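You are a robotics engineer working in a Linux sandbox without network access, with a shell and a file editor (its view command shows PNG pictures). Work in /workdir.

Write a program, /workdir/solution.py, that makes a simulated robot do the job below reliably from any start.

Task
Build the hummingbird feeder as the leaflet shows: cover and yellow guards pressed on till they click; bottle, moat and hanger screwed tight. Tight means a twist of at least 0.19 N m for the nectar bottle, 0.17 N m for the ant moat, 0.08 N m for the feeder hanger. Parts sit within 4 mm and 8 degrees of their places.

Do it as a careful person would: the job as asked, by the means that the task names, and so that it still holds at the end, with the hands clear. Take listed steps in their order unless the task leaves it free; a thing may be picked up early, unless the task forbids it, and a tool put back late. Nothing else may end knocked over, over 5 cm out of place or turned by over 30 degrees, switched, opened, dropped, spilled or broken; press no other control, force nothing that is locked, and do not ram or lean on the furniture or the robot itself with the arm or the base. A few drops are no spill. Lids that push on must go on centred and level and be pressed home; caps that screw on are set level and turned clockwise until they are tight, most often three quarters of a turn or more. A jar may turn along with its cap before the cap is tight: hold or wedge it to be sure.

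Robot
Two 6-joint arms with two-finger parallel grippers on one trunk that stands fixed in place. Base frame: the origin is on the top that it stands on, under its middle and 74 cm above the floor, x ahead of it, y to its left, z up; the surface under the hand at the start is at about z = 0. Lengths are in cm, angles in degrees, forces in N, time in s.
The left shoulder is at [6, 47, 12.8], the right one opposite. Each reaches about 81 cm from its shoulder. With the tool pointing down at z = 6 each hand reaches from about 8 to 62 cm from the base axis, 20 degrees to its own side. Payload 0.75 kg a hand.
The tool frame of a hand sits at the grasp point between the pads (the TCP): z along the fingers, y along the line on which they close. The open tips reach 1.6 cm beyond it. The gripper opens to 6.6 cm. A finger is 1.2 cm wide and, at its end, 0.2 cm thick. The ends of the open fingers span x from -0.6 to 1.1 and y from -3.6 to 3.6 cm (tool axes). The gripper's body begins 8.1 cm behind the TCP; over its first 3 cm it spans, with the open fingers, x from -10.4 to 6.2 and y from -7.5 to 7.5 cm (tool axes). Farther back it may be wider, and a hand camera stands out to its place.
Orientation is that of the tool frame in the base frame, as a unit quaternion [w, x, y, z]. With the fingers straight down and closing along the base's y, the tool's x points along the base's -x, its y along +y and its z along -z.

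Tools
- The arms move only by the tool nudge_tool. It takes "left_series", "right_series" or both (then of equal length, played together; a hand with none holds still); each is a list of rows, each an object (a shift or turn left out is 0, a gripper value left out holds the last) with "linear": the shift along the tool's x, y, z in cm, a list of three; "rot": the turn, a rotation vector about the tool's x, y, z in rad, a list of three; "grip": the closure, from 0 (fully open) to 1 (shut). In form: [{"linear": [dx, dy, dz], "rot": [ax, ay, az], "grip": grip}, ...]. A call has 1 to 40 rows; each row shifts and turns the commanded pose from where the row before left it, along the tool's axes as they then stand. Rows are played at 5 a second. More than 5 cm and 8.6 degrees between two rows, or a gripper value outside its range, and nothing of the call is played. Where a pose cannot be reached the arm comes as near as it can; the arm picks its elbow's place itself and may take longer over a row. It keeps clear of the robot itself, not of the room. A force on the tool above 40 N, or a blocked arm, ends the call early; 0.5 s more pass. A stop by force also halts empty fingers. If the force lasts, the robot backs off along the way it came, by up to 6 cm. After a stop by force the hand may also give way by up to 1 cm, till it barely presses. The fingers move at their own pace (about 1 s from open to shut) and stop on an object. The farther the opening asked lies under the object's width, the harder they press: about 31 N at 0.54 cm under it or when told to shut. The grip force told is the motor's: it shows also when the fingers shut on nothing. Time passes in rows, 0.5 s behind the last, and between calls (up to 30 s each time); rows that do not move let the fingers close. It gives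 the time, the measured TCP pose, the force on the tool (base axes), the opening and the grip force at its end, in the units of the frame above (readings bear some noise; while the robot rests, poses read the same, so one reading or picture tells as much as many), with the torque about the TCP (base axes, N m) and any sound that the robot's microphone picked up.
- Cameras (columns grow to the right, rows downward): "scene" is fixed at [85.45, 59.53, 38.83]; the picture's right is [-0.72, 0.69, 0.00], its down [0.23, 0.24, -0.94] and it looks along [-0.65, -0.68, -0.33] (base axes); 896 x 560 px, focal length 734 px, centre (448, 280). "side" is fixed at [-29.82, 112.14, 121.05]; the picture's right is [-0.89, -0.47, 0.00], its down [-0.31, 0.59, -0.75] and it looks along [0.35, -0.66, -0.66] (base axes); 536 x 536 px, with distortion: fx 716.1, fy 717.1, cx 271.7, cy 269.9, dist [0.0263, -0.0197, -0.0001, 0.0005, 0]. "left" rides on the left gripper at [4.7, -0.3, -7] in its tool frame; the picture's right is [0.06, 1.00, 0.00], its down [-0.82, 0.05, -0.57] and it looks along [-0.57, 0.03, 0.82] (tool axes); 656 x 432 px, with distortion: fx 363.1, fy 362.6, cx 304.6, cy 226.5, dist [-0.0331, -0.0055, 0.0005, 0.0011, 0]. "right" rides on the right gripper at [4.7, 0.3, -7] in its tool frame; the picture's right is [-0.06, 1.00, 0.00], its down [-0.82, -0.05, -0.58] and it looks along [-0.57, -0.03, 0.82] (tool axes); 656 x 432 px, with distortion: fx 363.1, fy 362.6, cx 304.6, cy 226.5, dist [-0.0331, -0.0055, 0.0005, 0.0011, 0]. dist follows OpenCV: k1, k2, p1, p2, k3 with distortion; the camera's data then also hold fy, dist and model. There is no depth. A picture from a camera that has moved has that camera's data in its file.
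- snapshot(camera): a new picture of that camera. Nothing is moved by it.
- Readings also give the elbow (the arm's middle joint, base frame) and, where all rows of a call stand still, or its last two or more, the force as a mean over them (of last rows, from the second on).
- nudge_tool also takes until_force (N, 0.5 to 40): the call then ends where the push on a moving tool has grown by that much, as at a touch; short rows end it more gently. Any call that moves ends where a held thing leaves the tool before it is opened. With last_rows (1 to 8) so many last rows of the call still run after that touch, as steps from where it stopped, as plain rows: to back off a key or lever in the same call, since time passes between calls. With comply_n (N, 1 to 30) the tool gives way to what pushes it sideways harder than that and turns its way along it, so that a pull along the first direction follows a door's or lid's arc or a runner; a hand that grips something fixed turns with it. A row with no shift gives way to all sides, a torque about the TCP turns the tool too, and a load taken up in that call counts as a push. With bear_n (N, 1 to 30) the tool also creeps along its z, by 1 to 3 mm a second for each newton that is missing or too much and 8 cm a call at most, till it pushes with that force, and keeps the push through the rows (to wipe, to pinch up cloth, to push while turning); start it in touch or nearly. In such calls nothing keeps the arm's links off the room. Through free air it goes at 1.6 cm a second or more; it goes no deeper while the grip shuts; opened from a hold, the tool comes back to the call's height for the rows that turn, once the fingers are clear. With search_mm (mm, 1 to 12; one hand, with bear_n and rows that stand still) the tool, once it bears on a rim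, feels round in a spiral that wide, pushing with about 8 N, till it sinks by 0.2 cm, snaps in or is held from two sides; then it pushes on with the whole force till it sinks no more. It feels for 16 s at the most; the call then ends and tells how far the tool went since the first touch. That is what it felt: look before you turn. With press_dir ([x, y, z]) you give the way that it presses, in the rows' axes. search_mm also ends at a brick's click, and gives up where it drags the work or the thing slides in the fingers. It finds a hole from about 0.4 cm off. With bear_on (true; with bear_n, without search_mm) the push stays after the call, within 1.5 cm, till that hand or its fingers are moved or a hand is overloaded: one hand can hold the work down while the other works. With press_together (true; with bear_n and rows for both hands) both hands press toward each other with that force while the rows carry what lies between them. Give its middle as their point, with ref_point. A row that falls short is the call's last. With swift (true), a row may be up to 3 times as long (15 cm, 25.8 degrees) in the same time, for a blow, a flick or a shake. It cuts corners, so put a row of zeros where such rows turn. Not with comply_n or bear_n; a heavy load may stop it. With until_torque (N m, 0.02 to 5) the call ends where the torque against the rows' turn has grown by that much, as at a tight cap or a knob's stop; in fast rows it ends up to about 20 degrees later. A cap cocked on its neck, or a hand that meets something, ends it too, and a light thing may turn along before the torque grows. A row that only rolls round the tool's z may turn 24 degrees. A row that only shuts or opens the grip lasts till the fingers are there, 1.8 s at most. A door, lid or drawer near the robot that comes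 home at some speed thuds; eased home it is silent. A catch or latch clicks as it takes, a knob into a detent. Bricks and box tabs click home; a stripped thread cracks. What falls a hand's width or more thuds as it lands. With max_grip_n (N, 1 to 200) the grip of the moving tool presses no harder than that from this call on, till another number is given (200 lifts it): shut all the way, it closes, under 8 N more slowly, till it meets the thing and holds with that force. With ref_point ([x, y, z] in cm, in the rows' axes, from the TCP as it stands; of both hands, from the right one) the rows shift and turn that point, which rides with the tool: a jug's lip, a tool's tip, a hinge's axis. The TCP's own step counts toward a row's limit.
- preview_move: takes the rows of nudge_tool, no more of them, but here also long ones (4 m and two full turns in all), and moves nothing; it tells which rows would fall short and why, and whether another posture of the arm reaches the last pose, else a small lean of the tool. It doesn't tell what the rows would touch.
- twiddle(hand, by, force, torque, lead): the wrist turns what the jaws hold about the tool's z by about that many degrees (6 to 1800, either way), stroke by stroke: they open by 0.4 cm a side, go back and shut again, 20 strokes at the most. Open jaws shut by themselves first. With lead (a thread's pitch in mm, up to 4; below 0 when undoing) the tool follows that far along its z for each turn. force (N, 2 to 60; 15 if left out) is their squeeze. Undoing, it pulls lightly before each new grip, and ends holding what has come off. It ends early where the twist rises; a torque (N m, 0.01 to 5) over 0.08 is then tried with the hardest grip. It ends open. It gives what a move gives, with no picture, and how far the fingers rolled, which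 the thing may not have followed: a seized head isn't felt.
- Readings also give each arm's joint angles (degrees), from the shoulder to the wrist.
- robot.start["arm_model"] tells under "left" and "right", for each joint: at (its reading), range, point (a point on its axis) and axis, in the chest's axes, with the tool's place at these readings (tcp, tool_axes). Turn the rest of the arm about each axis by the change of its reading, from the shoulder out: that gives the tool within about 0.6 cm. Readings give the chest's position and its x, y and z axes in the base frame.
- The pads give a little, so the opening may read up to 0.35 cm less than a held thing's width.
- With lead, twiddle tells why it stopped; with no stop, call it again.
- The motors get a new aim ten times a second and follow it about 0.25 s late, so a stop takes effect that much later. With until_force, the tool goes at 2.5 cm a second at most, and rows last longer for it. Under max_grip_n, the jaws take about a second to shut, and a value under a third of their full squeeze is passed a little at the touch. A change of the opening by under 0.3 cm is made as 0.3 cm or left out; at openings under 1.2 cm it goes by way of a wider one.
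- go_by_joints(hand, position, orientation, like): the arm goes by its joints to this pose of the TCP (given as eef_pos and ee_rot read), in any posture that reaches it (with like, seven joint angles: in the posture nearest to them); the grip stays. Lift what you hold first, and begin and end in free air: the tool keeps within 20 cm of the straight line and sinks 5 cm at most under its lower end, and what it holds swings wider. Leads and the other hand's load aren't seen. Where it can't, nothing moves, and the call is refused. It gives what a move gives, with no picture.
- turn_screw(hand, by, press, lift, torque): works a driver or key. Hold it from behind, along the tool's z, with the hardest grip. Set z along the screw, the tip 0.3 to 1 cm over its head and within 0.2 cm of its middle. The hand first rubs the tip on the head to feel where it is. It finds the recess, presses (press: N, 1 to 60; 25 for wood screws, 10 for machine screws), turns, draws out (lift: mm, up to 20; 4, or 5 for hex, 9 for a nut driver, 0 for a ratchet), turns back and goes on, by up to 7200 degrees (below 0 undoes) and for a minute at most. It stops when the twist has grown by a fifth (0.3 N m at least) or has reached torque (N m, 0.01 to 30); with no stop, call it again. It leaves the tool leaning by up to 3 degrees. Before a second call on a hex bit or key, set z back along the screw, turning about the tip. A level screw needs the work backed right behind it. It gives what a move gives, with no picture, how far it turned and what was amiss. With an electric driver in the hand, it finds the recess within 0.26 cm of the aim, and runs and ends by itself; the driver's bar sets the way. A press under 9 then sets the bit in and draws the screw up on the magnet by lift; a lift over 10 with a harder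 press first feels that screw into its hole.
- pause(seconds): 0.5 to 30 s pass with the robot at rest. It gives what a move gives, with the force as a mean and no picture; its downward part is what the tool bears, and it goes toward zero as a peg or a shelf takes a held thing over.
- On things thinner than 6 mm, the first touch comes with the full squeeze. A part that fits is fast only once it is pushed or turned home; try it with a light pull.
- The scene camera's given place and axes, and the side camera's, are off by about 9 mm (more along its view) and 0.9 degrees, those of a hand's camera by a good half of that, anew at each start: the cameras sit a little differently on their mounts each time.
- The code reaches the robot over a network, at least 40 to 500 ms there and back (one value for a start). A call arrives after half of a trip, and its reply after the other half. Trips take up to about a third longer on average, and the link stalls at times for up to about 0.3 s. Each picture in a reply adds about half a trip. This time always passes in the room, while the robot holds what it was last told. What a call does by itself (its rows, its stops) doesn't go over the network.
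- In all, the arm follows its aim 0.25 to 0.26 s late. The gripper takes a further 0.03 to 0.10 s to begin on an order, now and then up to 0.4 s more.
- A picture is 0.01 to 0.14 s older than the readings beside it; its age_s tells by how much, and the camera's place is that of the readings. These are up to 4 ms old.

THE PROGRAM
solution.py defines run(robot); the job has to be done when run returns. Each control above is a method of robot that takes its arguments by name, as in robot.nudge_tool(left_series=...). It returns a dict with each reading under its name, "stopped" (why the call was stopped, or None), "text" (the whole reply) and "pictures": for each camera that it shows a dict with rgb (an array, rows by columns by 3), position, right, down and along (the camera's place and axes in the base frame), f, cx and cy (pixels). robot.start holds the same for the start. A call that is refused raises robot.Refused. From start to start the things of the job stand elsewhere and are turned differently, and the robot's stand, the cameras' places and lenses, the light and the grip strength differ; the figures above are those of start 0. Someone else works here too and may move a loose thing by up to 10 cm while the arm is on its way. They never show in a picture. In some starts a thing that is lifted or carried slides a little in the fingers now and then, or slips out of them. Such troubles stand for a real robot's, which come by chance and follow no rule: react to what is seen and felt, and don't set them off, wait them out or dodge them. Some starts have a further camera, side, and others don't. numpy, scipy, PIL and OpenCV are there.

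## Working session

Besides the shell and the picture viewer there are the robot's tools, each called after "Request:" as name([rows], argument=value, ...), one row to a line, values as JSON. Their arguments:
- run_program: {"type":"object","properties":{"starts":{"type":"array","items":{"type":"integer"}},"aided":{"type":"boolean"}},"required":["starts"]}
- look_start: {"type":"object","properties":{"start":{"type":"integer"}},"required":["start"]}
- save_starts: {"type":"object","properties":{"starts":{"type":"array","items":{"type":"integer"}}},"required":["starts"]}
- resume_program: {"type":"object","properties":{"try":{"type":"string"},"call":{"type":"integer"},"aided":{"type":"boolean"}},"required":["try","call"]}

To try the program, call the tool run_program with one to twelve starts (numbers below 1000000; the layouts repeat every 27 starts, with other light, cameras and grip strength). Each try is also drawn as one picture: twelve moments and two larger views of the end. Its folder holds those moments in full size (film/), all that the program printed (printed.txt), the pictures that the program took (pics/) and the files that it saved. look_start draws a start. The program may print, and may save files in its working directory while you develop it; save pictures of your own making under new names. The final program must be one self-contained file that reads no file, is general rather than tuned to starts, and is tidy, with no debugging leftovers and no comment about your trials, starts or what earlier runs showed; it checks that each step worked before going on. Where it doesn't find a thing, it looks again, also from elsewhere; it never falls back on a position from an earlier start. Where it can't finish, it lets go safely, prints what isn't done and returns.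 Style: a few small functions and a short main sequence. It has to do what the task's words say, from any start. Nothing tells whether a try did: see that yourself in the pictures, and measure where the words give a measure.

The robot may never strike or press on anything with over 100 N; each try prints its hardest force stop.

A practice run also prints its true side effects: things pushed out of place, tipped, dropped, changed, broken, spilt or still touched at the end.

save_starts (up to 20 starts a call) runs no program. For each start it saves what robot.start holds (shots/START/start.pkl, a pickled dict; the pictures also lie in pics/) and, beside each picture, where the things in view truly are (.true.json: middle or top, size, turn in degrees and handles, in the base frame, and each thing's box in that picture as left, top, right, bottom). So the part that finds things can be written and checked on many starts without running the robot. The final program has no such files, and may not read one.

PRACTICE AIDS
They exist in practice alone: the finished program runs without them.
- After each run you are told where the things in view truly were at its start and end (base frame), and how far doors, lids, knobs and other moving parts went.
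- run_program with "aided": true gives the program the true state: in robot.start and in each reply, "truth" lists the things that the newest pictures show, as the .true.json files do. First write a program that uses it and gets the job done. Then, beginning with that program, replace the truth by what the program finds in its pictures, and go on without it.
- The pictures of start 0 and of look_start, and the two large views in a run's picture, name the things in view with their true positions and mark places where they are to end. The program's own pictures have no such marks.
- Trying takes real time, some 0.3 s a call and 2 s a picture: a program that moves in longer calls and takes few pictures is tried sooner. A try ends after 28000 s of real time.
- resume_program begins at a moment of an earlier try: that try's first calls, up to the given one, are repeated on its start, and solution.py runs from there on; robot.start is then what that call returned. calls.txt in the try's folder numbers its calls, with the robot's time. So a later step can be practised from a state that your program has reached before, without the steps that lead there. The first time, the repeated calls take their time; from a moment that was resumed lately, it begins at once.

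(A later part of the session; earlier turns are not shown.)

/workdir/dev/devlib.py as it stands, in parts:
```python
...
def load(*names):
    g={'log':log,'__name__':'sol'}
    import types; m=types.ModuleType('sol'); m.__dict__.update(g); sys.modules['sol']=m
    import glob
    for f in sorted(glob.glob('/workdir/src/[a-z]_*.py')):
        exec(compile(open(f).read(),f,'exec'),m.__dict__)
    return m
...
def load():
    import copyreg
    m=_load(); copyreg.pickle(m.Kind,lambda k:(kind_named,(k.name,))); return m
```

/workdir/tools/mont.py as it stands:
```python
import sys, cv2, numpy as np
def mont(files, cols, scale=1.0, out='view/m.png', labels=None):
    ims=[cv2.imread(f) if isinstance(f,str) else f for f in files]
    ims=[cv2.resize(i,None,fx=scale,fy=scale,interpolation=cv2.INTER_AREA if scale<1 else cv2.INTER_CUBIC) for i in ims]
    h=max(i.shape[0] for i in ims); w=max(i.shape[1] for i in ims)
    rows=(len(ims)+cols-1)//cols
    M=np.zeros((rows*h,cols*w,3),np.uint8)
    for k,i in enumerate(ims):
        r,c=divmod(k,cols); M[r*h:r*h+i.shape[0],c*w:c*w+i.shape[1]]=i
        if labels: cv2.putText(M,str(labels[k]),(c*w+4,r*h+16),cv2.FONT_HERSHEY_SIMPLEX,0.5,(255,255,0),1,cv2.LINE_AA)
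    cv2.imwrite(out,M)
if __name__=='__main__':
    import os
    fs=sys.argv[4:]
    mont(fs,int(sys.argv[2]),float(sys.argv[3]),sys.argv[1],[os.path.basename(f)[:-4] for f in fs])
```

```bash
cd /workdir; cat src/i_bench.py src/j_plan.py src/g_parts.py dev/stub.py
```

```text
# ---------------------------------------------------------------- the table and what is on it

FAR = 3.0                           # clearances are told up to this
CAMERA = np.array([4.7, 0.0, -7.0])
SIGHT = turn(Y, -18)[:3, 2]         # a direction that the camera sees past the fingers


class Part:
    def __init__(self, kind, T):
        self.kind, self.T = kind, T
        self.fitted = False         # whether it is on the feeder
        self.tight = False

    def middle(self):
        return middle_of(self.kind, self.T)


def awkwardness(q):
    """A price for postures near the limits of the arm; endless where there is none."""
    over = np.stack([(50 - q[..., 2]) / 20, (q[..., 2] - 130) / 20, (30 - np.abs(q[..., 4])) / 8,
                     np.abs(q[..., 3]) / 110, np.abs(q[..., 5]) / 400, (np.abs(q[..., 5]) - 130) / 25])
    return np.nan_to_num((np.maximum(over, 0) ** 2).sum(0), nan=np.inf)


class Bench:
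    """What is known to be on the table, and how the arms get round it."""

    def __init__(self, arms, views):
        self.arms, self.fixtures, self.parts = arms, find_fixtures(views), []
        self.busy = None            # the arm that is out over the table
        self.take_stock(views)

    def loose(self, *kinds):
        return [part for part in self.parts if part.kind in kinds and not part.fitted]

    def fitted(self, *kinds):
        return [part for part in self.parts if part.kind in kinds and part.fitted]

    def room(self, points, radii=0.0, skip=(), table=True):
        """How far balls are from the table and from all that is on it."""
        points, radii = points.astype(np.float32), np.broadcast_to(radii, points.shape[:-1])
        free = np.minimum(points[..., 2] - radii, FAR) if table else np.full(radii.shape, FAR)
        reach = radii.max(initial=0) + FAR
        for shape, T in self.fixtures + [(part.kind.shape, part.T) for part in self.parts if part not in skip]:
            own = (points - T[:3, 3].astype(np.float32)) @ T[:3, :3].astype(np.float32)
            near = ((own > shape.low - reach) & (own < shape.high + reach)).all(-1)
            if near.any():
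                free[near] = np.minimum(free[near], shape.distance(own[near]) - radii[near])
        return free

    def clearance(self, arm, q, hand=None, skip=()):
        """How far the arm is from all things at joint angles q: as it is now, or with the balls `hand` on its tool."""
        if hand is None:
            hand, skip = hand_balls(arm.gap()), [arm.held]
            if arm.held:
                hand = np.vstack([hand, balls(carry(arm.hold, arm.held.kind.shape.skin[::5]), 0.2)])
        return self.room(*arm.body(q, hand), skip).min(-1)

    def travel(self, arm, goal):
        """Brings an arm to joint angles, by a way that is clear for it and for the part it holds."""
        start, best = arm.joints(), (-np.inf, None)
        for up, fold in ((0, 0), (8, 0), (16, 0), (25, 10), (35, 25), (50, 30)):
            lift = np.array([0, -up, fold, 0, 0, 0])
            for vias in ([(start + goal) / 2 + lift], [start + lift, goal + lift]) if up else ([],):
                stops = np.array([start, *vias, goal])
                if np.isnan(arm.solve(arm.tool_at(stops[1:]))).any() and vias:
                    continue
                path = np.vstack([np.linspace(a, b, int(np.abs(b - a).max() / 3) + 4) for a, b in zip(stops, stops[1:])])
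                free, places = self.clearance(arm, path), arm.tool_at(path)[:, :3, 3]
                need = np.minimum(2.0, np.minimum(*[free[end] + 0.15 * length(places - places[end]) for end in (0, -1)]) - 0.3)
                best = max(best, (min((free - need).min(), 0), stops[1:]), key=lambda way: way[0])
            if best[0] == 0:
                break
        log('  travel', arm.name, goal, len(best[1]), best[0])  # DEV
        if best[0] < -1.2 or self.clearance(arm, goal) < -0.5:
            raise Trouble(f"the {arm.name} arm finds no clear way")
        for q in best[1]:
            arm.swing(q)

    def use(self, arm):
        """Parks the arm that was at work, if it is another."""
        if self.busy not in (None, arm):
            self.park(self.busy)
        self.busy = arm

    def park(self, arm):
        self.travel(arm, parked(arm))
        if arm.gap() < 6 and not arm.held:
            arm.grip(FULL_GAP)

    def nearest_arm(self, place, habit=6):
        return min(self.arms, key=lambda arm: length(arm.shoulder[:3, 3] - place) - habit * (arm is self.busy))

    def close_views(self, part, count=2, slant=35, distance=14):
        """Pictures of a part from near by, from different sides."""
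        place, radius = part.middle(), part.kind.shape.radius
        arm = self.nearest_arm(place)
        self.use(arm)
        turns = (turn(Z, np.arange(0, 360, 20))[:, None] @ turn(Y, np.arange(-72, 73, 12)) @ TOOL_DOWN).reshape(-1, 4, 4)
        tools = np.vstack([shift(place) @ turns @ shift(-CAMERA - (distance + more + 1.5 * radius) * SIGHT) for more in (0, 5)])
        q = arm.solve(tools)
        reached = np.isfinite(q).all(-1)
        q, eyes = q[reached], carry(tools[reached], CAMERA[None])[:, 0]
        ways = unit(eyes - place)
        hidden = self.room(place + ways[:, None] * (radius + np.arange(1.2, 12, 0.7))[:, None], table=False).min(-1) < 0.7
        cost = awkwardness(q) + ((np.degrees(np.arccos(ways[:, 2])) - slant) / 15) ** 2 + 4 * hidden + length(eyes - place) / 5
        cost[self.clearance(arm, q) < 2] = np.inf
        views = []
        for _ in range(count):
            if not np.isfinite(cost).any():
                raise Trouble(f"the {arm.name} camera cannot get to the {part.kind.name}")
            best = np.argmin(cost + length(q - arm.joints()) / 120)
            self.travel(arm, q[best])
            views.append(arm.look())
            cost += 10 * np.maximum(1 - length(ways - ways[best]) / 0.9, 0)
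        return views

    def floors_at(self, place, kind):
        """Heights of what a part near a place may lie on."""
        spots = place * (1, 1, 0) + around(8, min(0.7 * kind.shape.radius, 4))[:, :3, 3] - 0.15 * Z
        on_board = np.any([shape.distance(carry(inv(T), spots)) < 0 for shape, T in self.fixtures[4::2]], axis=0)
        floors = set(0.7 * on_board)
        if any(length((place - basin.T[:3, 3])[:2]) < 7.5 for basin in self.fitted(BASIN)):
            floors |= {3.5 if self.fitted(COVER) else 0.65, *HEIGHTS[kind]}
        return sorted(floors)

    def inspect(self, part):
        """Looks closely at how a loose part lies; and round about, if it is not where it was."""
        kind = part.kind
        for _ in range(3):
            place = part.middle()
            T, quality = pose_at(kind, self.close_views(part), place, self.floors_at(place, kind), part.T)
            log('inspect', kind.name, quality, 'moved', middle_of(kind, T) - place, 'tilt', tilt_of(T), 'at', middle_of(kind, T), true(kind, T))  # DEV
            if quality > 0.35:
                part.T = T
                return
            views = self.close_views(part, 4, 25, 25)
            self.parts.remove(part)
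            if not self.add_found(kind, views, [part]):
                break
        raise Trouble(f"the {kind.name} is not where it was")

    def add_found(self, kind, views, missing):
        """Searches pictures for some missing parts of a kind, and notes those that it finds. Returns how many."""
        heights = {BOTTLE: [5, 8], HANGER: [1.3]}.get(kind, [kind.shape.middle[2] + 0.3])
        if self.fitted(BASIN):
            heights.append(HEIGHTS[kind][1] + kind.shape.middle[2])
        places = [place for place in likely_places(kind, views, heights)
                  if min(shape.distance(carry(inv(T), place[None]))[0] for shape, T in self.fixtures[:4]) > 0.5
                  and all(length(part.middle() - place) > 1.5 for part in self.parts if part.kind.colour == kind.colour)]
        found, count = [pose_at(kind, views, place, self.floors_at(place, kind)) for place in places[:len(missing) + 2]], 0
        for T, quality in sorted(found, key=lambda pair: -pair[1]):
            taken = np.mean(self.room(carry(T, kind.shape.inside), table=False) < 0) > 0.3
            if count < len(missing) and quality > 0.2 and not taken:
                missing[count].T = T
                self.parts.append(missing[count])
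                count += 1
                log('stock', kind.name, quality, middle_of(kind, T), tilt_of(T))  # DEV
        return count

    def take_stock(self, views):
        """Drops the loose parts that the pictures don't show where they were, and finds those that are missing."""
        self.parts = [part for part in self.parts if part.fitted or resting_fit(part.kind, views, part.T, 0.3, rise=0.1)[1] > 0.25]
        for kind in KINDS:
            missing = kind.count - sum(part.kind is kind for part in self.parts)
            if missing:
                self.add_found(kind, views, [Part(kind, None) for _ in range(missing)])

    def base(self):
        """The part by which the feeder's place is known."""
        return self.fitted(BASIN, RING, COVER)[-1]

    def feeder(self):
        """The feeder's frame on the table."""
        T = self.base().T
        return shift(T[:3, 3] * (1, 1, 0)) @ turn(Z, azimuth(T[:3, 0]))

    def locate(self, views, reach=0.6, span=5):
        """Notes where pictures show the feeder to be, within `reach` cm and `span` degrees of where it was."""
        base = self.base()
        T, quality = fit(base.kind, views, base.T, (reach, reach, 0.03, 0.001, 0.001, 0.001), reach)
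        log('  locate', base.kind.name, quality, (T - base.T)[:3, 3], true(base.kind, T))  # DEV
        if quality < 0.18:
            raise Trouble("the feeder is not where it was")
        T[2, 3] = base.T[2, 3]
        marks = [(part.kind.colour, carry(inv(base.T) @ part.T, part.kind.shape.inside[:40])) for part in self.fitted(FLOWER, GUARD)]
        if marks and span > 5:
            T, span = best_turn(views, T, marks, span), 5
        if base.kind is COVER and len(marks) < 8:
            T = nozzles_lined_up(views, T, min(span, 45))
        if base.kind is RING:
            T = spokes_lined_up(views, T)
        self.move_feeder(T @ inv(base.T))

    def move_feeder(self, motion):
        for part in self.fitted(*KINDS):
            part.T = motion @ part.T

    def survey(self, turned):
        """Looks over the whole table again, with the hands turned so as to see it from elsewhere."""
        views = []
        for arm in self.arms:
            self.use(arm)
            for low, high in zip(tour_stops(arm, 0, turned), tour_stops(arm, 7, turned)):
                for q in [q for q in (low, high) if np.isfinite(q).all() and self.clearance(arm, q) > 2.5][:1]:
                    with suppress(Trouble):
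                        self.travel(arm, q)
                        views.append(arm.look())
        if self.fitted(BASIN):
            base = self.base()
            places = likely_places(base.kind, views, [base.T[2, 3] + 1])[:3]
            found = [fit(base.kind, views, shift((place - base.T[:3, 3]) * (1, 1, 0)) @ base.T, (2, 2, 0.03, 0.001, 0.001, 0.001), 1.2)
                     for place in [base.T[:3, 3]] + [place for place in places if length(place - base.T[:3, 3]) < 14]]
            self.move_feeder(shift((max(found, key=lambda pair: pair[1])[0] - base.T)[:3, 3] * (1, 1, 0)))
            views += self.close_views(base, 3)
            self.locate(views[-3:], 1.0, 180)
        self.take_stock(views)
# ---------------------------------------------------------------- choosing grasps

PITCHES = np.arange(-180, 180, 15)  # of the fingers, from the part's axis
RISE = 3.5                          # how far a part is lifted and lowered


@lru_cache
def grasps(kind):
    """Tool frames in a part's frame, by pitch and by turn about its axis; NaN where the hand would touch the part."""
    radius, height, width = kind.grip
    turns = np.arange(0, 360, kind.period if kind.period in (60, 90) else 15) + 45 * (radius > 0)
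    pad = (0.0 if kind in SCREWED else 0.3, 0, 1.15)
    G = turn(Z, turns) @ shift((0, radius, height)) @ turn(Y, PITCHES)[:, None] @ TOOL_DOWN @ shift(np.negative(pad))
    shut, coming = hand_balls(width), hand_balls(opening(kind))[:, :3]
    points = np.vstack([shut[shut[:, 2] < 0.3, :3]] + [coming - back * Z for back in (0, 1, 2)])
    clear = np.array([kind.shape.distance(carry(row, points)).min(-1) > -0.03 for row in G])
    return np.where(clear[..., None, None], G, np.nan)


def opening(kind):
    return min(kind.grip[2] + 1.5, FULL_GAP)


def standoff(kind, G):
    """How far the hand goes back from a grasp to be clear of the part."""
    skin = carry(inv(G), kind.shape.skin[::3])
    return np.maximum(3.0 - skin[..., 2].min(-1), 4.5)


def effort(bench, arm, part, T, G, slack=0.0):
    """The price of taking or leaving a part at pose(s) T with grasp(s) G; endless where it cannot be done."""
    tools = T @ G
    cost = np.full(tools.shape[:-2], np.inf)
    fair = (np.abs(tools[..., 2, 1]) < 0.14 + slack) & (tools[..., 2, 2] < 0.1)
    tools, back = tools[fair], np.multiply.outer(standoff(part.kind, np.broadcast_to(G, tools.shape)[fair]), -Z)
    if not len(tools):
        return cost
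    q = arm.solve(np.stack([tools, tools @ shift(back / 2), tools @ shift(back), shift(RISE * Z) @ tools], 1))
    price = awkwardness(q).max(1) + (tilt_of(tools @ TOOL_DOWN) / 40) ** 2
    price[np.abs(q - q[:, :1]).max((1, 2)) > 40] = np.inf
    for stop in range(3):
        left = np.isfinite(price)
        free = bench.clearance(arm, q[left, stop], hand_balls(opening(part.kind)), [part])
        price[left] += np.where(free < -slack, np.inf, np.maximum(1 - free / 0.5, 0) ** 2)
    cost[fair] = price
    return cost


def efforts(bench, part, T):
    """The prices of all grasps of a part at pose T, by arm, pitch and turn."""
    return np.array([effort(bench, arm, part, T, grasps(part.kind)) for arm in bench.arms])


def free_poses(bench, part, near, tilts, count=7):
    """Poses in which a part can be put on the bare table, near a place."""
    kind, found = part.kind, []
    spots = box_points((8, -36, 0), (48, 36, 0), 2)
    turns = np.vstack([turn(Z, np.arange(0, 360, 45) if tilt else np.zeros(1)) @ turn(Y, tilt) for tilt in tilts])
    turns = standing_on(kind, turns @ turn(Z, 90 * (kind is HANGER)) @ shift(-kind.shape.middle), 0)
    margin = kind.shape.high[0] + 2.5
    spots = spots[bench.room(spots + 0.7 * Z, margin, [part], table=False) > 0]
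    while len(spots) and len(found) < count:
        spot = spots[np.argmin(length(spots - near))]
        poses = shift(spot) @ turns
        poses = poses[bench.room(carry(poses, kind.shape.skin[::3]), 0, [part], table=False).min(-1) > 1.5]
        found += [poses] if len(poses) else []
        spots = spots[length(spots - spot) > (5 if len(poses) else 1)]
    return [T for poses in found for T in poses]


def plan(bench, part, goal):
    """The arm and grasp for a part's next move, and where it is put down on the way if it cannot go straight to its goal."""
    takes, leaves = efforts(bench, part, part.T), efforts(bench, part, goal).min(-1)
    cost, stop = takes.min(-1) + leaves, None
    if cost.min() > 6:
        best = cost.min()
        near = (part.middle() + 2 * goal[:3, 3]) / 3 * (1, 1, 0)
        for T in free_poses(bench, part, near, part.kind.stops):
            there = efforts(bench, part, T).min(-1)
            rest = min((there + leaves).min(), 12 + tilt_of(T) / 5 + length(T[:3, 3] - goal[:3, 3]) / 5)
            if (takes.min(-1) + there).min() + rest + 3 < best:
                cost, stop = takes.min(-1) + there, T
                best = cost.min() + rest + 3
    if not np.isfinite(cost.min()):
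        raise Trouble(f"no hand can get at the {part.kind.name}")
    arm, pitch = np.unravel_index(cost.argmin(), cost.shape)
    log('plan', part.kind.name, bench.arms[arm].name, 'pitch', PITCHES[pitch], 'cost', cost.min(), 'stop', None if stop is None else (stop[:3, 3], tilt_of(stop)))  # DEV
    return bench.arms[arm], grasps(part.kind)[pitch, takes[arm, pitch].argmin()], stop
# ---------------------------------------------------------------- the feeder's parts

class Kind:
    """A sort of part. Its frame lies under its middle, with z up as it stands in the finished feeder."""

    def __init__(self, name, looks, outline, period, rests, stops, grip, count=1):
        self.name, self.count = name, count
        self.looks = looks              # the shape that each of its colours has
        self.colour, self.shape = next(iter(looks.items()))
        self.outline = outline          # about how long its outlines are
        self.period = period            # the turn after which it looks the same; 0 if it is round
        self.rests = rests              # the tilts at which it can lie
        self.stops = stops              # the tilts at which it may be put down on its way
        self.grip = grip                # where the pads go: distance from the axis, height, width


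BASIN = Kind("basin", {"red": Shape(tube(0, 6.5, 0, 0.65, 0.2), tube(5.4, 5.7, 0, 3.0, 0.1))}, 38, 0, [0], [0], (5.55, 2.2, 0.3))
RING = Kind("perch ring", {"green": Shape(
    tube(5.83, 6.34, 0, 1.5, 0.08), tube(8.0, 8.59, 0.47, 1.03, 0.26),
    *[tube(0, 0.22, -1, 1, 0, at @ shift(0.75 * Z) @ turn(Y, 90)) for at in around(4, 7.2)])}, 140, 90, [0], [0], (6.08, 1.25, 0.5))
NOZZLES = around(4, 5.02, 45)
COVER = Kind("cover", {"red": Shape(
    tube(0, 6.79, 0.47, 1.12, 0.18), tube(0, 5.3, 0, 1), tube(1.28, 1.9, 1, 3.0),
    *[tube(0, 0.4, 1, 3.25, 0.3, at) for at in NOZZLES])}, 38, 90, [0], [0], (0, 2.2, 3.8))
FLOWER = Kind("flower", {"white": Shape(
    tube(0.46, 0.85, 0, 1.15, 0.05), *[tube(0, 0.62, 1.05, 1.55, 0.08, at) for at in around(6, 1.08)])},
    11, 60, [0, 49, 180], [0, 49, 75], (0, 1.15, 3.3), 4)
GUARD = Kind("bee guard", {"yellow": Shape(tube(0, 0.76, 0, 1.25, 0.05), tube(0, 0.76, 0.3, 1.6, 0.5))},
             5.5, 0, [0, 90, 180], [0, 90, 105], (0, 1.1, 1.55), 4)
STUD = Kind("bottle's stud", {"red": Shape(tube(0, 0.4, 12.2, 13.4, 0.1))}, 3.5, 0, [0], [0], None)
STRIPES = 5.07 + 1.565 * np.arange(4)
BOTTLE = Kind("nectar bottle", {
    "milky": Shape(tube(0, 2.68, 2.6, 12.05, 1.8), tube(0, 1.22, 0, 4, 0.1), tube(0, 0.05, 11, 13.4)),
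    "stripe": Shape(*[tube(2.62, 2.78, z - 0.08, z + 0.08, 0.08) for z in STRIPES]),
    **STUD.looks}, 70, 0, [0, 57, 68, 79, 90], [90], (0, 8.0, 5.4))
MOAT = Kind("ant moat", {"red": Shape(tube(0, 2.61, 0, 2.7, 0.15), tube(0, 0.4, 2, 4.02, 0.1))},
            17, 0, [0, 90, 155], [0, 90], (0, 1.6, 5.2))
HANGER = Kind("hanger", {"green": Shape(
    tube(0, 1.07, 0, 1.7, 0.1), tube(0.88, 1.4, -0.27, 0.27, 0.2, shift(3.03 * Z) @ turn(X, 90)))},
    17, 180, [0, 90], [0, 90], (0, 1.0, 2.2))
KINDS = [BASIN, RING, COVER, FLOWER, GUARD, BOTTLE, MOAT, HANGER]
CLICKING = (COVER, GUARD)
SCREWED = {BOTTLE: 0.19, MOAT: 0.17, HANGER: 0.08}      # the twist in N m at which each is tight
# Heights over the table: where a part starts to go on, where it is left, and where it ends.
HEIGHTS = {BASIN: (0, 0, 0), RING: (3.5, 2.5, 0.7), COVER: (3.6, 2.65, 2.4), FLOWER: (5.85, 3.6, 3.6), GUARD: (6.0, 4.95, 4.8),
           BOTTLE: (5.7, 4.2, 3.6), MOAT: (17.4, 16.2, 15.9), HANGER: (20.3, 19.0, 18.7)}

POST = Shape(tube(0, 4.5, 0, 3.8), tube(0, 3.6, 0, 11.5), tube(0, 2.0, 0, 70, 0, shift(11 * Z) @ turn(Y, -9)))
PLINTH = Shape(tube(0, 10.6, -1, 1.2), tube(0, 7.0, 0, 19))
BOARDS = [((13, 25), Shape(*[tube(0, 0.45, 0, 1.5, 0, shift((3.5, y, 0))) for y in (-9.9, -3.3, 3.3, 9.9)])),
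          ((8, 23), Shape(tube(0, 2.1, 0, 2.3, 0, shift(-7.5 * Y))))]


def middle_of(kind, T):
    return T[..., :3, :3] @ kind.shape.middle + T[..., :3, 3]


def lowest(kind, T):
    """The height of a part's lowest point."""
    return carry(T, kind.shape.skin)[..., 2].min(-1)


def standing_on(kind, T, height):
    return shift(np.multiply.outer(height - lowest(kind, T), Z)) @ T
"""Development runner: logs, truth comparisons, checkpoints; resumes from a checkpoint."""
import sys,os,pickle,glob,traceback; sys.path.insert(0,'/workdir/dev')
from ov import *
from devlib import log
ST={}
def true(kind,T):
    kind=BOTTLE if kind is STUD else kind
    R=ST['R']; m=middle_of(kind,T); c=[t for t in R.truth or [] if t['name']==TN.get(kind.name)]
    if not c: return ''
    t=min(c,key=lambda t:length(m-t['centre'])); return 'ERR %s t%d y%d'%(np.round(m-t['centre'],2),t['tilt'],wrap(azimuth(T[:3,0])-t['yaw'],kind.period or 360) if kind is COVER else 0)
def checkpoint(B,trouble=None):
    R=ST['R']; B.arms[0].reading.pop('pictures',None); n=ST['n0']+R.n
    for a in B.arms:
        if not a.held: a.gripped=None
    pickle.dump(B,open('b%d.pkl'%n,'wb')); log('== CP',n,'t%d'%B.arms[0].reading['time_s'],'todo',len(to_do(B)),time.strftime('%H:%M'))
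    if trouble:
        ST['tr']=ST.get('tr',0)+1
        if ST['tr']>ST['max']: raise SystemExit
    elif ST['until'] and (not to_do(B) or KINDS.index(to_do(B)[0])>=ST['until']): raise SystemExit
def dump(tag,arm,view):
    import copy
    R=ST['R']; v=copy.copy(view); v.__dict__={k:x for k,x in view.__dict__.items() if k not in('colours','clear')}; v.known_edges={}
    a=copy.copy(arm); a.reading={k:x for k,x in arm.reading.items() if k not in('pictures','truth')}; v.arm=a
    os.makedirs('d',exist_ok=True); pickle.dump(dict(tag=tag,view=v,kind=arm.held.kind,hold=arm.hold,tool=arm.pose(),truth=R.truth),open('d/%04d_%s.pkl'%(ST['n0']+R.n,tag),'wb'))
S.probe=lambda *a: None; S.dump=dump; S.true=true; S.checkpoint=checkpoint
def go(robot,src=None,troubles=2,until=None,pre=None):
    """src: None, or 'NNN:call' of the try resumed"""
    R=devlib.Rec(robot); ST.update(R=R,n0=0,max=troubles,until=until)
    try:
        if src is None: return S.run(R)
        start=os.getcwd().split('start')[-1]; name,n=src.split(':'); ST['n0']=int(n)
        B=pickle.load(open(f'/workdir/runs/{name}_start{start}/b{n}.pkl','rb')); reading=dict(robot.start); reading.pop('pictures',None)
        for a in B.arms: a.robot=R; a.reading=reading
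        if pre: pre(B,R)
        S.build(B)
        for a in B.arms: S.withdraw(B,a)
    except SystemExit: print('halted')
    except Exception: log(traceback.format_exc()); print(traceback.format_exc()[-300:])
```

```bash
cd /workdir; cat src/b_shapes.py src/f_fit.py src/h_find.py src/e_tour.py; cat tools/sum.sh tools/lg.sh
```

```text
# ---------------------------------------------------------------- shapes

def tube(inner, outer, bottom, top, edge=0.0, at=np.eye(4)):
    """A tube with rounded edges about the z of frame `at`; a solid one if `inner` is 0."""
    return inv(at), (inner or -outer, outer, bottom, top, edge)


def around(count, radius, first=0.0):
    return turn(Z, first + 360 / count * np.arange(count)) @ shift(radius * X)


def box_points(low, high, step):
    """Points that fill a box."""
    axes = [np.linspace(a, b, int(np.ceil((b - a) / step)) + 1) for a, b in zip(low, high)]
    return np.stack(np.meshgrid(*axes, indexing="ij"), -1).reshape(-1, 3)


class Shape:
    """A solid made of tubes."""

    def __init__(self, *tubes):
        self.frames, self.sizes = [np.array(column, np.float32) for column in zip(*tubes)]
        self.skin = np.vstack([carry(inv(T), around(24, radius)[:, :3, 3] + z * Z) for T, (_, r, low, high, e) in tubes
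                               for radius, z in ((r - e, low), (r, low + e), (r, high - e), (r - e, high))])
        self.low, self.high = self.skin.min(0), self.skin.max(0)
        self.middle = Z * (self.low + self.high) / 2
        self.radius = length(self.skin - self.middle).max()

    def distance(self, points):
        """How far points lie outside of it."""
        flat = points.reshape(-1, 3).T.astype(np.float32)
        x, y, z = np.moveaxis(self.frames[:, :3, :3] @ flat + self.frames[:, :3, 3:], 1, 0)
        inner, outer, bottom, top, edge = self.sizes.T[..., None]
        r = np.sqrt(x * x + y * y)
        a, b = np.maximum(inner - r, r - outer) + edge, np.maximum(bottom - z, z - top) + edge
        d = np.sqrt(np.maximum(a, 0) ** 2 + np.maximum(b, 0) ** 2) + np.minimum(np.maximum(a, b), 0) - edge
        return d.min(0).reshape(points.shape[:-1])

    @cached_property
    def inside(self):
        """An even spread of points within it."""
        points = box_points(self.low, self.high, self.radius / 24)
        points = points[self.distance(points) < -0.08]
        return points[np.random.default_rng(0).permutation(len(points))[:250]]

    def graze(self, eyes, rays, reach):
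        """Where rays come nearest to it or cut deepest into it, and its distance there."""
        ends = (np.array([self.low - reach, self.high + reach])[:, None] - eyes) / (rays + 1e-9)
        near, far = ends.min(0).max(-1), ends.max(0).min(-1)
        best, span = (near + far) / 2, np.abs(far - near) / 2
        for count in (21, 7, 5):
            t = best[:, None] + span[:, None] * np.linspace(-1, 1, count)
            d = self.distance(eyes[:, None] + t[..., None] * rays[:, None])
            best, span = t[np.arange(len(t)), d.argmin(1)], span * 2 / (count - 1)
        return eyes + best[:, None] * rays, d.min(1)

    def slope(self, points, step=0.08):
        steps = step * np.eye(3)
        return self.distance(points[:, None] + steps) - self.distance(points[:, None] - steps)


class Box:
    def __init__(self, low, high):
        self.low, self.high = np.array(low), np.array(high)

    def distance(self, points):
        out = np.maximum(self.low - points, points - self.high)
        return length(np.maximum(out, 0)) + np.minimum(out.max(-1), 0)


# A finger's sections in the tool frame, from the tip back: z, least and most x, least and most y beyond the gap.
FINGER = np.array([[1.6, -0.2, 0.9, 0.0, 0.25], [-4.9, -2.0, 2.9, 0.5, 3.3], [-7.5, -1.5, 2.7, 0.6, 3.3]])


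def finger_corners(gap, side):
    return np.array([(x, side * (gap / 2 + y), row[0]) for row in FINGER for x in row[1:3] for y in row[3:]])


def balls(points, radius):
    return np.c_[points, np.broadcast_to(radius, len(points))]


PALM = np.vstack([balls(box_points((-3, -7.5, -10.5), (3, 7.5, -7.8), 2.2), 0.7),
                  balls(box_points((3, -1.2, -9.8), (6.2, 1.2, -6.8), 2.2), 0.7),
                  balls(box_points((-10.6, -2.3, -13.8), (-5, 2.3, -9.2), 2.4), 0.7),
                  balls(np.outer([-13, -17, -21], Z), 5.0)])
FOREARM_BALLS = balls(np.outer(np.linspace(0, FOREARM, 6), Z), 5.0)


def hand_balls(gap):
    """Balls (x, y, z, radius) that cover the hand, in the tool frame."""
    found = [PALM]
    for z in (1.6, 1.2, 0.7, 0, -0.9, -1.9, -2.9, -3.9, -4.9, -6.3):
        x0, x1, y0, y1 = [np.interp(-z, -FINGER[:, 0], column) for column in FINGER.T[1:]]
        points = [(x, side * (gap / 2 + y), z) for x in np.linspace(x0, x1, 3) for y in (y0, y1) for side in (-1, 1)]
        found.append(balls(points, min(0.3, 0.2 - z / 10)))
    return np.vstack(found)
# ---------------------------------------------------------------- fitting shapes to pictures

def trust(view, place):
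    return 1 / (1 + (length(place - view.eye) / 20) ** 2)


def rays_near(views, colour, middle, radius, most):
    """Eyes and rays of a colour's outlines that pass through a ball, each weighted by its length of outline."""
    found = [np.zeros((0, 7))]
    for view in views:
        rays, way = view.edges(colour), middle - view.eye
        rays = rays[(length(np.cross(rays, way)) < radius) & (rays @ way > 0)]
        stride = len(rays) // most + 1
        rays, weight = rays[::stride], stride * trust(view, middle) * length(way) / view.K[0, 0] / 1.3
        found.append(np.c_[np.tile(view.eye, (len(rays), 1)), rays, np.full(len(rays), weight)])
    return np.split(np.vstack(found), [3, 6], axis=1)


def fit(kind, views, guess, spread, reach=0.6, most=200):
    """The pose near `guess` at which a part fits the outlines of its colours, and how well it does (0 to about 1).

    `spread` is how far the guess may be off, as a shift and a turn about the part's middle.
    """
    middle = middle_of(kind, guess)
    pivot = shift(middle)
    bundles = [(shape, *rays_near(views, colour, middle, kind.shape.radius + reach, most)) for colour, shape in kind.looks.items()]
    x, stiffness = np.zeros(6), np.diag(1.0 / np.square(spread))
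    for width in np.geomspace(reach, 0.16, int(5 + 4 * reach)).tolist() + [0.16] * 2:
        moved = pivot @ frame(x)
        T = moved @ inv(pivot) @ guess
        H, pull, outline = stiffness.copy(), -stiffness @ x, 0.0
        for shape, eyes, rays, weights in bundles:
            own_rays = rays @ T[:3, :3]
            points, off = shape.graze(carry(inv(T), eyes), own_rays, width)
            normal = shape.slope(points)
            normal = unit(normal - own_rays * (normal * own_rays).sum(1, keepdims=True) + 1e-9) @ T[:3, :3].T
            lever = np.radians(np.cross(carry(T, points) - moved[:3, 3], normal))
            J = np.c_[normal, lever]
            w = weights[:, 0] * np.maximum(1 - (off / width) ** 2, 0) ** 2
            H, pull, outline = H + 400 * (J.T * w) @ J, pull + 400 * J.T @ (w * off), outline + w.sum()
        x = x + np.linalg.solve(H, pull)
    T = pivot @ frame(x) @ inv(pivot) @ guess
    seen, shown = showing(kind, views, T)
    return T, shown / (seen + 0.01) * outline / (kind.outline * (seen + 0.02))


def showing(kind, views, T):
    """How much of a part at T is in sight, and how much shows its colour, summed over the views."""
    points = carry(T, kind.shape.inside)
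    return sum((trust(view, T[:3, 3]) * np.mean(view.share(kind.colour, points), axis=1) for view in views), np.zeros(2))


PAD = shift(1.15 * Z)               # the middle of the pads, in the tool frame


def slide_between(first, view, shape, hold):
    """How a shape, gripped at `hold`, has moved in the tool frame between two pictures; and how alike it looks in them."""
    tool, before, after = first.arm.tool_at(first.q) @ PAD, first.creases(), view.creases()
    i, j = np.nonzero(length(before) > 0.5)
    depths = length(carry(tool @ inv(PAD) @ hold, shape.middle[None]) - first.eye) + shape.radius * np.linspace(-1.1, 1.1, 70)
    points = carry(inv(tool), first.eye + first.rays(np.c_[j, i])[:, None] * depths[:, None])
    outside = shape.distance(carry(inv(hold) @ PAD, points))
    on = np.flatnonzero(outside.min(1) < 0.1)
    on = on[::len(on) // 400 + 1]
    points, ways = points[on, np.maximum(outside[on], 0.03).argmin(1)], before[i[on], j[on]]
    best = np.zeros(6)
    for blur, step, count in ((3.0, 0.15, 9), (1.5, 0.05, 4), (1.0, 0.02, 3)):
        tries = best + step * box_points([-count] * 3, [count] * 3, 1) @ [[1, 0, 0, 0, 0, 0], [0, 0, 1, 0, 0, 0], [0, 0, 0, 0, 20, 0]]
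        field = cv2.GaussianBlur(after, (0, 0), blur) * 2.5 * blur
        likeness = np.einsum("tpk,pk->t", first.sample(field, carry(tool @ frame(tries), points)), ways) / max(len(on), 1)
        pick = np.argmax(likeness - length(tries / [1, 1, 1, 1, 20, 1]) * 0.15 / blur)
        best = tries[pick]
    log('   slide', best[[0, 2, 4]], likeness[pick], len(on))  # DEV
    return PAD @ frame(best) @ inv(PAD), likeness[pick]
# ---------------------------------------------------------------- finding parts

MAP_CORNER, MAP_SIZE, MAP_STEP = np.array([-2.0, -56.0]), (220, 374), 0.3


def votes(views, colour, height):
    """A map of the table: at each place, the share of the views that show a colour at that height."""
    grid = table_grid(MAP_CORNER, MAP_SIZE, MAP_STEP, height)
    seen, hits = np.zeros((2, *MAP_SIZE), np.float32)
    for view in views:
        weight = 1 / (1 + (((grid - view.eye.astype(np.float32)) ** 2).sum(-1) / 35 ** 2) ** 2)
        in_sight, coloured = view.share(colour, grid)
        seen, hits = seen + weight * in_sight, hits + weight * coloured
    return hits / (seen + 0.03)


def rectangle_in(share, size):
    """The frame of the rectangle that stands out best in a map."""
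    span = MAP_STEP * np.arange(-int(max(size) / MAP_STEP / 2) - 8, int(max(size) / MAP_STEP / 2) + 9)
    grid, found = np.stack(np.meshgrid(span, span, indexing="ij"), -1), []
    for angle in range(-20, 21):
        out = (np.abs(grid @ turn(Z, angle)[:2, :2]) - np.divide(size, 2)).max(-1)
        score = cv2.filter2D(share, -1, contrast(out < 0, (out > 0) & (out < 1.0)), borderType=cv2.BORDER_CONSTANT)
        found.append((score.max(), angle, *np.unravel_index(score.argmax(), score.shape)))
    _, angle, *cell = max(found)
    return shift([*(MAP_CORNER + MAP_STEP * np.array(cell)), 0]) @ turn(Z, angle)


def contrast(inside, outside, weight=1.0):
    return (inside / inside.sum() - weight * outside / outside.sum()).astype(np.float32)


def find_fixtures(views):
    """What stands on the table besides the parts, as (shape, frame)."""
    leaflet = rectangle_in(votes(views, "white", 0.6), (4, 42)) @ shift(-2.5 * X)
    fixtures = [(Box((0, -21.3, -25), (16, 21.3, 31)), leaflet @ turn(Y, 30)), (POST, np.eye(4))]
    fixtures += [(PLINTH, view.arm.shoulder @ shift(-view.arm.shoulder[2, 3] * Z)) for view in (views[0], views[-1])]
    grid = table_grid(MAP_CORNER, MAP_SIZE, MAP_STEP)
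    brown = votes(views, "board", 0.7) * (1 - votes(views, "red", 1.0)) * (grid[..., 0] < leaflet[0, 3])
    for (depth, width), studs in BOARDS:
        board, T = Box((-depth / 2, -width / 2, -1), (depth / 2, width / 2, 0.7)), rectangle_in(brown, (depth, width))
        brown = brown * (board.distance(carry(inv(T), grid)) > 0.3)
        fixtures += [(board, T), (studs, T)]
    return fixtures


def likely_places(kind, views, heights):
    """Places, best first, where a blot of the part's colour and size stands out."""
    radius = 6.4 if kind is RING else kind.shape.high[0] * (1.3 if kind is HANGER else 1)
    span = MAP_STEP * np.arange(-int(radius / MAP_STEP) - 5, int(radius / MAP_STEP) + 6)
    out = np.hypot(span, span[:, None]) - radius
    pattern = contrast((out < 0) & (out > (-0.7 if kind is RING else -9)), (out > 0.3) & (out < 1.2), 0.4 if kind is BOTTLE else 1)
    found = []
    for height in heights:
        score = cv2.filter2D(votes(views, "striped" if kind is BOTTLE else kind.colour, height), -1, pattern)
        peaks = np.argwhere((score > 0.25) & (score == cv2.dilate(score, np.ones((7, 7)))))
        found += [(score[i, j], *(MAP_CORNER + MAP_STEP * np.array([i, j])), height) for i, j in peaks]
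    places = []
    for _, *place in sorted(found, reverse=True):
        if all(length(np.subtract(place, other)) > radius + 1 for other in places):
            places.append(np.array(place))
    return places


def resting_poses(kind, place, floor):
    """Ways in which a part may lie with its middle over a place."""
    poses = []
    for tilt in kind.rests:
        upright = tilt % 180 == 0
        rolls = np.arange(0, kind.period or 1, min(kind.period / 3, 45) or 1)
        poses += [turn(Z, heading) @ turn(Y, tilt) @ turn(Z, roll)
                  for heading in ([0] if upright else range(0, 360, 12 if kind is BOTTLE else 60))
                  for roll in (rolls if upright else rolls[::2])]
    return standing_on(kind, shift(place) @ np.array(poses) @ shift(-kind.shape.middle), floor)


def striped_poses(views, poses):
    """Of the bottle's poses, shifted about, those whose stripes and stud fall best on the pictures'."""
    poses = (shift(box_points((-4, -4, 0), (4, 4, 0), 0.5))[:, None] @ poses).reshape(-1, 4, 4).astype(np.float32)
    axis, score = poses[:, None, :3, 2], np.zeros(len(poses))
    middles, arc = poses[:, None, :3, 3] + np.float32(STRIPES)[:, None] * axis, np.radians(np.float32([-50, -17, 17, 50]))
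    for view in views[:4]:
        across = unit(np.cross(axis, np.float32(view.eye) - middles))
        out = np.cross(across, axis)[:, :, None] * np.cos(arc)[:, None] + across[:, :, None] * np.sin(arc)[:, None]
        for colour, points in (("stripe", middles[:, :, None] + 2.7 * out), ("red", poses[:, None, :3, 3] + 12.9 * axis)):
            mask = np.float32(view.colours[colour] > 127) * view.clear
            near = np.clip(cv2.GaussianBlur(mask, (0, 0), 3) - cv2.GaussianBlur(mask, (0, 0), 10), -0.1, 0.2)
            score += view.sample(near, points.reshape(len(poses), -1, 3)).mean(1) * (1 if colour == "stripe" else 0.2)
    best = []
    while len(best) < 6:
        best.append(poses[score.argmax()].astype(float))
        score[length(poses[:, :3, 3] - best[-1][:3, 3]) < 1.5] = -np.inf
    return best


def resting_fit(kind, views, guess, reach=0.6, most=200, rise=1.0):
    """Fits a part that lies still; one that stands upright is taken to stay so."""
    tilt = 0.001 if abs(guess[2, 2]) > 0.9999 else 15
    return fit(kind, views, guess, (2, 2, rise, tilt, tilt, 30), reach, most=most)


def levelled(kind, T):
    """The pose turned about the part's middle till it stands exactly upright, or upside down."""
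    axis, pivot = np.cross(T[:3, 2], np.sign(T[2, 2]) * Z), shift(middle_of(kind, T))
    return pivot @ spin(np.degrees(np.arcsin(length(axis))) * unit(axis + 1e-12)) @ inv(pivot) @ T


def bore_seen(views, T):
    """Above 0 if a guard at T has its dark bore at the lower end, below 0 if it is the other way up."""
    total = 0.0
    for view in views:
        facing = unit(view.eye - middle_of(GUARD, T)) @ T[:3, 2]
        rings = [carry(T, around(12, r)[:, :3, 3] + (1.6 if facing > 0 else 0) * Z) for r in (0.17, 0.3, 0.66)]
        if view.sample(view.clear, rings[2]).all():
            inner, middle, rim = [view.sample(view.rgb[..., 1], ring).mean() + 5 for ring in rings]
            total += trust(view, T[:3, 3]) * facing ** 3 * np.log((inner + middle) / 2 / rim / 0.75)
    return total


def nozzles_lined_up(views, T, span=45.0):
    """The cover's pose, turned about its axis to where the pictures show the nozzles' outlines."""
    poses = T @ turn(Z, np.arange(-span, span, 0.25))
    score = np.zeros(len(poses))
    angles = np.radians(np.r_[np.linspace(0, 180, 9), [180] * 5, np.linspace(180, 360, 5), [0] * 5])[:, None]
    heights = np.r_[[2.85] * 9, np.linspace(2.6, 1.4, 5), [1.2] * 5, np.linspace(1.4, 2.6, 5)][:, None]
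    feet = (poses[:, None] @ NOZZLES)[:, :, None, :3, 3]
    for view in views:
        way = unit(feet + 2 * T[:3, 2] - view.eye)
        across = unit(np.cross(way, T[:3, 2]))
        out = np.cos(angles) * across + np.sin(angles) * np.cross(across, way)
        tone = np.log(cv2.GaussianBlur(view.rgb, (0, 0), 0.6).astype(np.float32) + 15)
        inner, outer = [(feet + heights * T[:3, 2] + r * out).reshape(len(poses), -1, 3) for r in (0.33, 0.47)]
        step = np.minimum(length(view.sample(tone, inner) - view.sample(tone, outer)), 0.4)
        seen = view.sample(view.clear, outer)
        score += trust(view, T[:3, 3]) * (seen * (step - np.median(step[seen > 0]) if seen.any() else 0)).mean(1)
    return poses[np.convolve(score, np.hanning(9), "same").argmax()]


def best_turn(views, T, marks, span):
    """Pose T, turned about its axis to where the pictures show the most of some marks, given as (colour, points)."""
    poses = T @ turn(Z, np.arange(-span, span))
    seen, shown = sum(np.sum([view.share(colour, carry(poses, points)) for view in views], axis=(0, 3)) for colour, points in marks)
    return poses[np.convolve(shown / (seen + 1), np.hanning(7), "same").argmax()]


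def spokes_lined_up(views, T):
    return best_turn(views, T, [("green", np.vstack([around(4, r)[:, :3, 3] + 0.75 * Z for r in (6.9, 7.2, 7.5)]))], 45)


def pose_at(kind, views, place, floors, *known):
    """The way in which a part lies near a place on one of these floors, and how well that fits."""
    views = sorted((v for v in views if v.share(kind.colour, place[None])[0][0]), key=lambda v: length(v.eye - place))[:6]
    guesses = np.vstack([resting_poses(kind, place, floor) for floor in floors])
    guesses = striped_poses(views, guesses) if kind is BOTTLE else guesses
    fits = [resting_fit(kind, views, T, 1.2 if kind.shape.radius > 6 and kind is not BOTTLE else 0.7, 30, 0.1)
            for T in [*guesses, *known]]
    final = []
    for T, _ in sorted(fits, key=lambda pair: -pair[1])[:4]:
        floor = min(floors, key=lambda height: abs(height - lowest(kind, T)))
        if abs(T[2, 2]) > 0.92:
            final.append(resting_fit(kind, views, standing_on(kind, levelled(kind, T), floor), 0.4, rise=0.02))
        else:
            T, quality = resting_fit(kind, views, T, 0.4)
            final.append((T, quality * (0.9 if -0.3 < lowest(kind, T) - floor < 0.8 else 0.6)))
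    T, quality = max(final, key=lambda pair: pair[1])
    if kind is GUARD and bore_seen(views, T) < 0:
        T, quality = resting_fit(kind, views, T @ shift(1.6 * Z) @ turn(X, 180), 0.4, rise=0.02)
    return {COVER: nozzles_lined_up, RING: spokes_lined_up}.get(kind, lambda _, T: T)(views, T), quality
# ---------------------------------------------------------------- looking round

# Where the left hand looks from, and the right one in mirror image: x, y, z, lean, yaw, bank.
TOUR = [(25, 41, 19, -28, -25, 0), (39, 37, 19, -8, 10, 0), (39, 20, 19, -5, 20, 0), (32, 8, 19, 5, 35, 0),
        (24, 4, 19, 10, -70, 0), (15, 19, 20, -15, -15, 0), (23, 24, 19, -22, 15, 15), (27, 16, 19, 0, 110, -20),
        (33, 8, 19, 35, 160, 0), (37, 34, 19, 10, 165, 0), (28, 22, 19, 10, -130, 15), (27, 30, 19, -5, -60, -20),
        (27, 36, 20, -10, 35, 0)]
PARK = (24, 46, 24)


def parked(arm):
    return arm.solve(arm.leaning(np.multiply(PARK, (1, arm.side, 1))))


def tour_stops(arm, higher=0.0, turned=0.0):
    return np.array([arm.solve(arm.leaning((x, arm.side * y, z + higher), lean, yaw + turned, bank))
                     for x, y, z, lean, yaw, bank in TOUR])


def first_look(arms):
    """Looks over the table from above all that lies on it, and calibrates the arms on what they saw."""
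    views = []
    arms[1].swing(parked(arms[1]))
    for attempt in range(3):
        for arm in arms:
            stops = tour_stops(arm, attempt, 20 * attempt)
            for q in stops[np.isfinite(stops).all(-1)]:
                arm.swing(q)
                views.append(arm.look())
            arm.swing(parked(arm))
            arm.cast = cast_of([view for view in views if view.arm is arm])
        if max(calibrate(arms, views, 5.0), calibrate(arms, views, 0.8)) < 1.6:
            return views
    raise Trouble("the cameras' pictures do not agree")
#!/bin/bash
# short log of a run
W=${W:-120} V="travel\|stock\|calib\|^ *\[\| off \|lower [01]\.[1-9]\|lower [12]\|at grasp\|gripped\|confirm\|goal\|bear\|locate${X:+\|$X}" tools/lg.sh $1
#!/bin/bash
cut -c1-${W:-150} runs/$1*/log.txt | grep -v "${V:-travel}" | awk '/ off /{printf "%s", $0; next} {print}' | sed 's/  */ /g; s/\[ /[/g; s/ \]/]/g'
```

```bash
cd /workdir; cat dev/ov.py | head -30; cat dev/devlib.py; cat solution.py; tail -25 runs/028*/log.txt | cut -c1-150; ls runs/028*; python3 - <<'E'
import pickle,glob
f=sorted(glob.glob('runs/026*/d/*.pkl'))[-1]
import sys; sys.path.insert(0,'dev')
from ov import *
d=pickle.load(open(f,'rb'))
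print([t for t in d['truth'] if 'hanger' in t['name']])
E
```

```text
import sys,pickle,time; sys.path.insert(0,'/workdir/dev'); sys.path.insert(0,'/workdir/tools')
import devlib; S=devlib.load()
from sol import *
from mont import mont
def crop(v,c,half,out=480,draw=None,gain=1.0,img=None):
    c=np.array(c,float); p=v.pixels(c); d=length(c-v.eye); r=363*half/d*1.1
    s=out/(2*r); M=np.array([[s,0,out/2-s*p[0]],[0,s,out/2-s*p[1]]])
    im=cv2.warpAffine(v.rgb[...,::-1] if img is None else img,M,(out,out),flags=cv2.INTER_CUBIC)
    if gain!=1: im=np.clip(255*(im/255.)**(1/gain),0,255).astype(np.uint8)
    for pts,col in (draw(v) if draw else []):
        u=(v.pixels(pts)*s+M[:,2])
        for x,y in u:
            if 0<=x<out and 0<=y<out: cv2.circle(im,(int(x*16),int(y*16)),12,col,-1,cv2.LINE_AA,4)
    return im
def outline(im,v,c,half,shape,T,col=(255,255,0)):
    """draws a shape's silhouette into a crop"""
    out=im.shape[0]; c=np.array(c,float); p=v.pixels(c); r=363*half/length(c-v.eye)*1.1; s=out/(2*r); n=130
    g=(np.stack(np.meshgrid(np.arange(n),np.arange(n)),-1).reshape(-1,2)+.5)*out/n-.5
    rays=v.rays((g-out/2)/s+p)@T[:3,:3]; eyes=np.tile(carry(inv(T),v.eye[None]),(len(rays),1))
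    d=cv2.resize(shape.graze(eyes,rays,0.3)[1].reshape(n,n),(out,out)); m=(d<0).astype(np.uint8)
    im[(cv2.dilate(m,np.ones((2,2)))-m)>0]=col; return im
def circle(r,z,n=60): a=np.linspace(0,2*np.pi,n,endpoint=False); return np.c_[r*np.cos(a),r*np.sin(a),np.full(n,z)]
def fix(v): v.known_edges={}; v.gap=getattr(v,'gap',6.6); return v
def M_(s):
    D=pickle.load(open(f'/workdir/runs/006_start{s}/meas.pkl','rb'))
    for v in D['views']+[v for n,l in D['shots'].items() if n!='hand' for v in l]: fix(v)
    for a in D['arms']: a.cast=cast_of([v for v in D['views'] if v.arm is a])
    return D
def th(D,n): return [t for t in D['truth'] if t['name']==n]
import glob
import numpy as np, pickle, os, time, sys
np.set_printoptions(precision=2,suppress=True,linewidth=220)
_T0=time.time()
LOGFILE=[None]
def log(*a):
    s=' '.join((f'{x:.2f}' if isinstance(x,(float,np.floating)) else str(x)) for x in a)
    if LOGFILE[0]: open(LOGFILE[0],'a').write(s+'\n')
    else: print(s)
class Rec:
    """wraps the robot: logs every call; can be pickled without the robot"""
    def __init__(s,robot): s._r=robot; s.start=robot.start; s.Refused=robot.Refused; s.n=0; s.truth=robot.start.get('truth'); LOGFILE[0]=os.path.abspath('log.txt')
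    def __getstate__(s): return {}
    def __setstate__(s,d): pass
    def __getattr__(s,k):
        if k.startswith('_'): raise AttributeError(k)
        f=getattr(s._r,k)
        def g(**a):
            try: r=f(**a)
            except s._r.Refused as e:
                log('   REFUSED',k,e); raise
            s.n+=1; s.truth=r.get('truth') or s.truth
            extra=[l for l in r['text'].split('\n') if not l.startswith(('left','right','chest','time_s','taken'))]
            open('calls_full.txt','a').write(f'--- {s.n} {k} {str(a)[:600]}\n{r["text"]}\n')
            if extra and k!='snapshot' or r['stopped']: log(f'   [{s.n} {k}]',r['stopped'] or '','|',' | '.join(extra))
            return r
        return g
def load(*names):
    g={'log':log,'__name__':'sol'}
    import types; m=types.ModuleType('sol'); m.__dict__.update(g); sys.modules['sol']=m
    import glob
    for f in sorted(glob.glob('/workdir/src/[a-z]_*.py')):
        exec(compile(open(f).read(),f,'exec'),m.__dict__)
    return m
def kind_named(n): return [k for k in sys.modules['sol'].KINDS+[sys.modules['sol'].STUD] if k.name==n][0]
_load=load
def load():
    import copyreg
    m=_load(); copyreg.pickle(m.Kind,lambda k:(kind_named,(k.name,))); return m
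import sys; sys.path.insert(0,'/workdir/dev')
from stub import *
def yaws(arm):
    R=ST['R']; R.snapshot(camera='scene'); g=lambda n:[t for t in R.truth if t['name']==n][0]
    return 'q%d '%arm.joints()[5]+' '.join('%s%d'%(n[-5:-3],g(n)['yaw']) for n in('feeder cover','nectar bottle','ant moat','feeder hanger'))+' %s L%s F%d'%(g('feeder cover')['centre'][:2],arm.reading['left_eef_pos'],arm.reading['left_ft_force'][2])
def probe(arm,tight):
    log('    ',yaws(arm))
    if not tight: return
    arm.grip(6.6); arm.roll(-180 if arm.joints()[5]>0 else 1,23); arm.grip(); out=[]
    for k in range(8):
        arm.roll(6,6); log('RAMP',arm.read('moment')[2],yaws(arm))
        if abs(arm.read('moment')[2])>0.6: break
S.probe=probe
def run(robot): go(robot,'026:1078',troubles=0)
     q157 co-36 ot125  m-143 an67 [26.4, -11.0] L[30.46, -5.47, 5.41] F20
  stroke False 157.30 2.03 [ 27.1  -10.83  21.06] [ 0.06 -0.02  0.03] 0.60
     q157 co-36 ot124  m-143 an-113 [26.3, -10.9] L[30.44, -5.48, 5.41] F20
  stroke False 157.20 2.05 [ 27.04 -10.81  21.03] [ 0.01 -0.04  0.04] 0.70
     q157 co-36 ot124  m-144 an67 [26.3, -10.9] L[30.45, -5.51, 5.39] F20
  stroke False 157.00 2.05 [ 27.03 -10.76  21.11] [-0.09 -0.01  0.05] 0.20
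     q157 co-37 ot124  m-144 an-112 [26.2, -10.9] L[30.44, -5.51, 5.39] F19
   [58 nudge_tool] stopped in row 30 (right hand): the torque grew by the amount asked; the commanded pose is now the measured one | stopped in row 30
  stroke True 156.50 2.05 [ 26.98 -10.78  21.06] [-0.02 -0.03 -0.06] -3.40
     q156 co-37 ot123  m-144 an70 [26.2, -11.0] L[30.4, -5.57, 5.46] F2
RAMP 0.15 q-18 co-42 ot119  m-149 an64 [26.0, -10.8] L[30.49, -5.55, 5.52] F1
RAMP 0.14 q-12 co-45 ot115  m-153 an58 [25.9, -10.7] L[30.51, -5.56, 5.54] F1
RAMP 0.14 q-6 co-48 ot112  m-156 an53 [25.9, -10.7] L[30.52, -5.57, 5.55] F1
RAMP 0.16 q0 co-52 ot108  m-160 an47 [25.8, -10.6] L[30.55, -5.58, 5.55] F1
RAMP 0.22 q5 co-58 ot103  m-165 an42 [25.8, -10.5] L[30.62, -5.56, 5.57] F2
RAMP 0.18 q11 co-63 ot98  m-170 an37 [25.8, -10.4] L[30.63, -5.58, 5.6] F1
RAMP 0.17 q17 co-68 ot92  m-176 an31 [25.5, -10.4] L[30.88, -5.5, 5.62] F0
RAMP 0.27 q23 co-73 ot87  m179 an26 [25.4, -10.2] L[31.17, -5.34, 5.64] F1
  travel right [  0.59 -34.1  118.63   3.39  98.28   1.34] 1 0
  travel left [ -1.57 -33.96 118.39  -3.59  96.16   0.2 ] 1 0
  travel right [ 57.83 -32.11 124.36   3.94  42.31   1.29] 1 0
  travel right [ 91.08   0.29  94.46 -45.14  91.24  97.61] 1 0
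SEEN hanger 0.54 [-0.14  1.51 -0.03] 9.74 ERR [ 0.74  0.04 -0.05] t0 y0
TROUBLE the hanger is not tight
== CP 1169 t1569 todo 1 02:15
b1169.pkl
calls.txt
calls_full.txt
film
film.png
log.txt
pics
printed.txt
solution.py
[{'name': 'feeder hanger', 'centre': [26.4, -11.1, 24.7], 'size': [2.8, 2.2, 4.4], 'yaw': 66.0, 'tilt': 1, 'foot_top_z': [22.5, 26.9]}]
```

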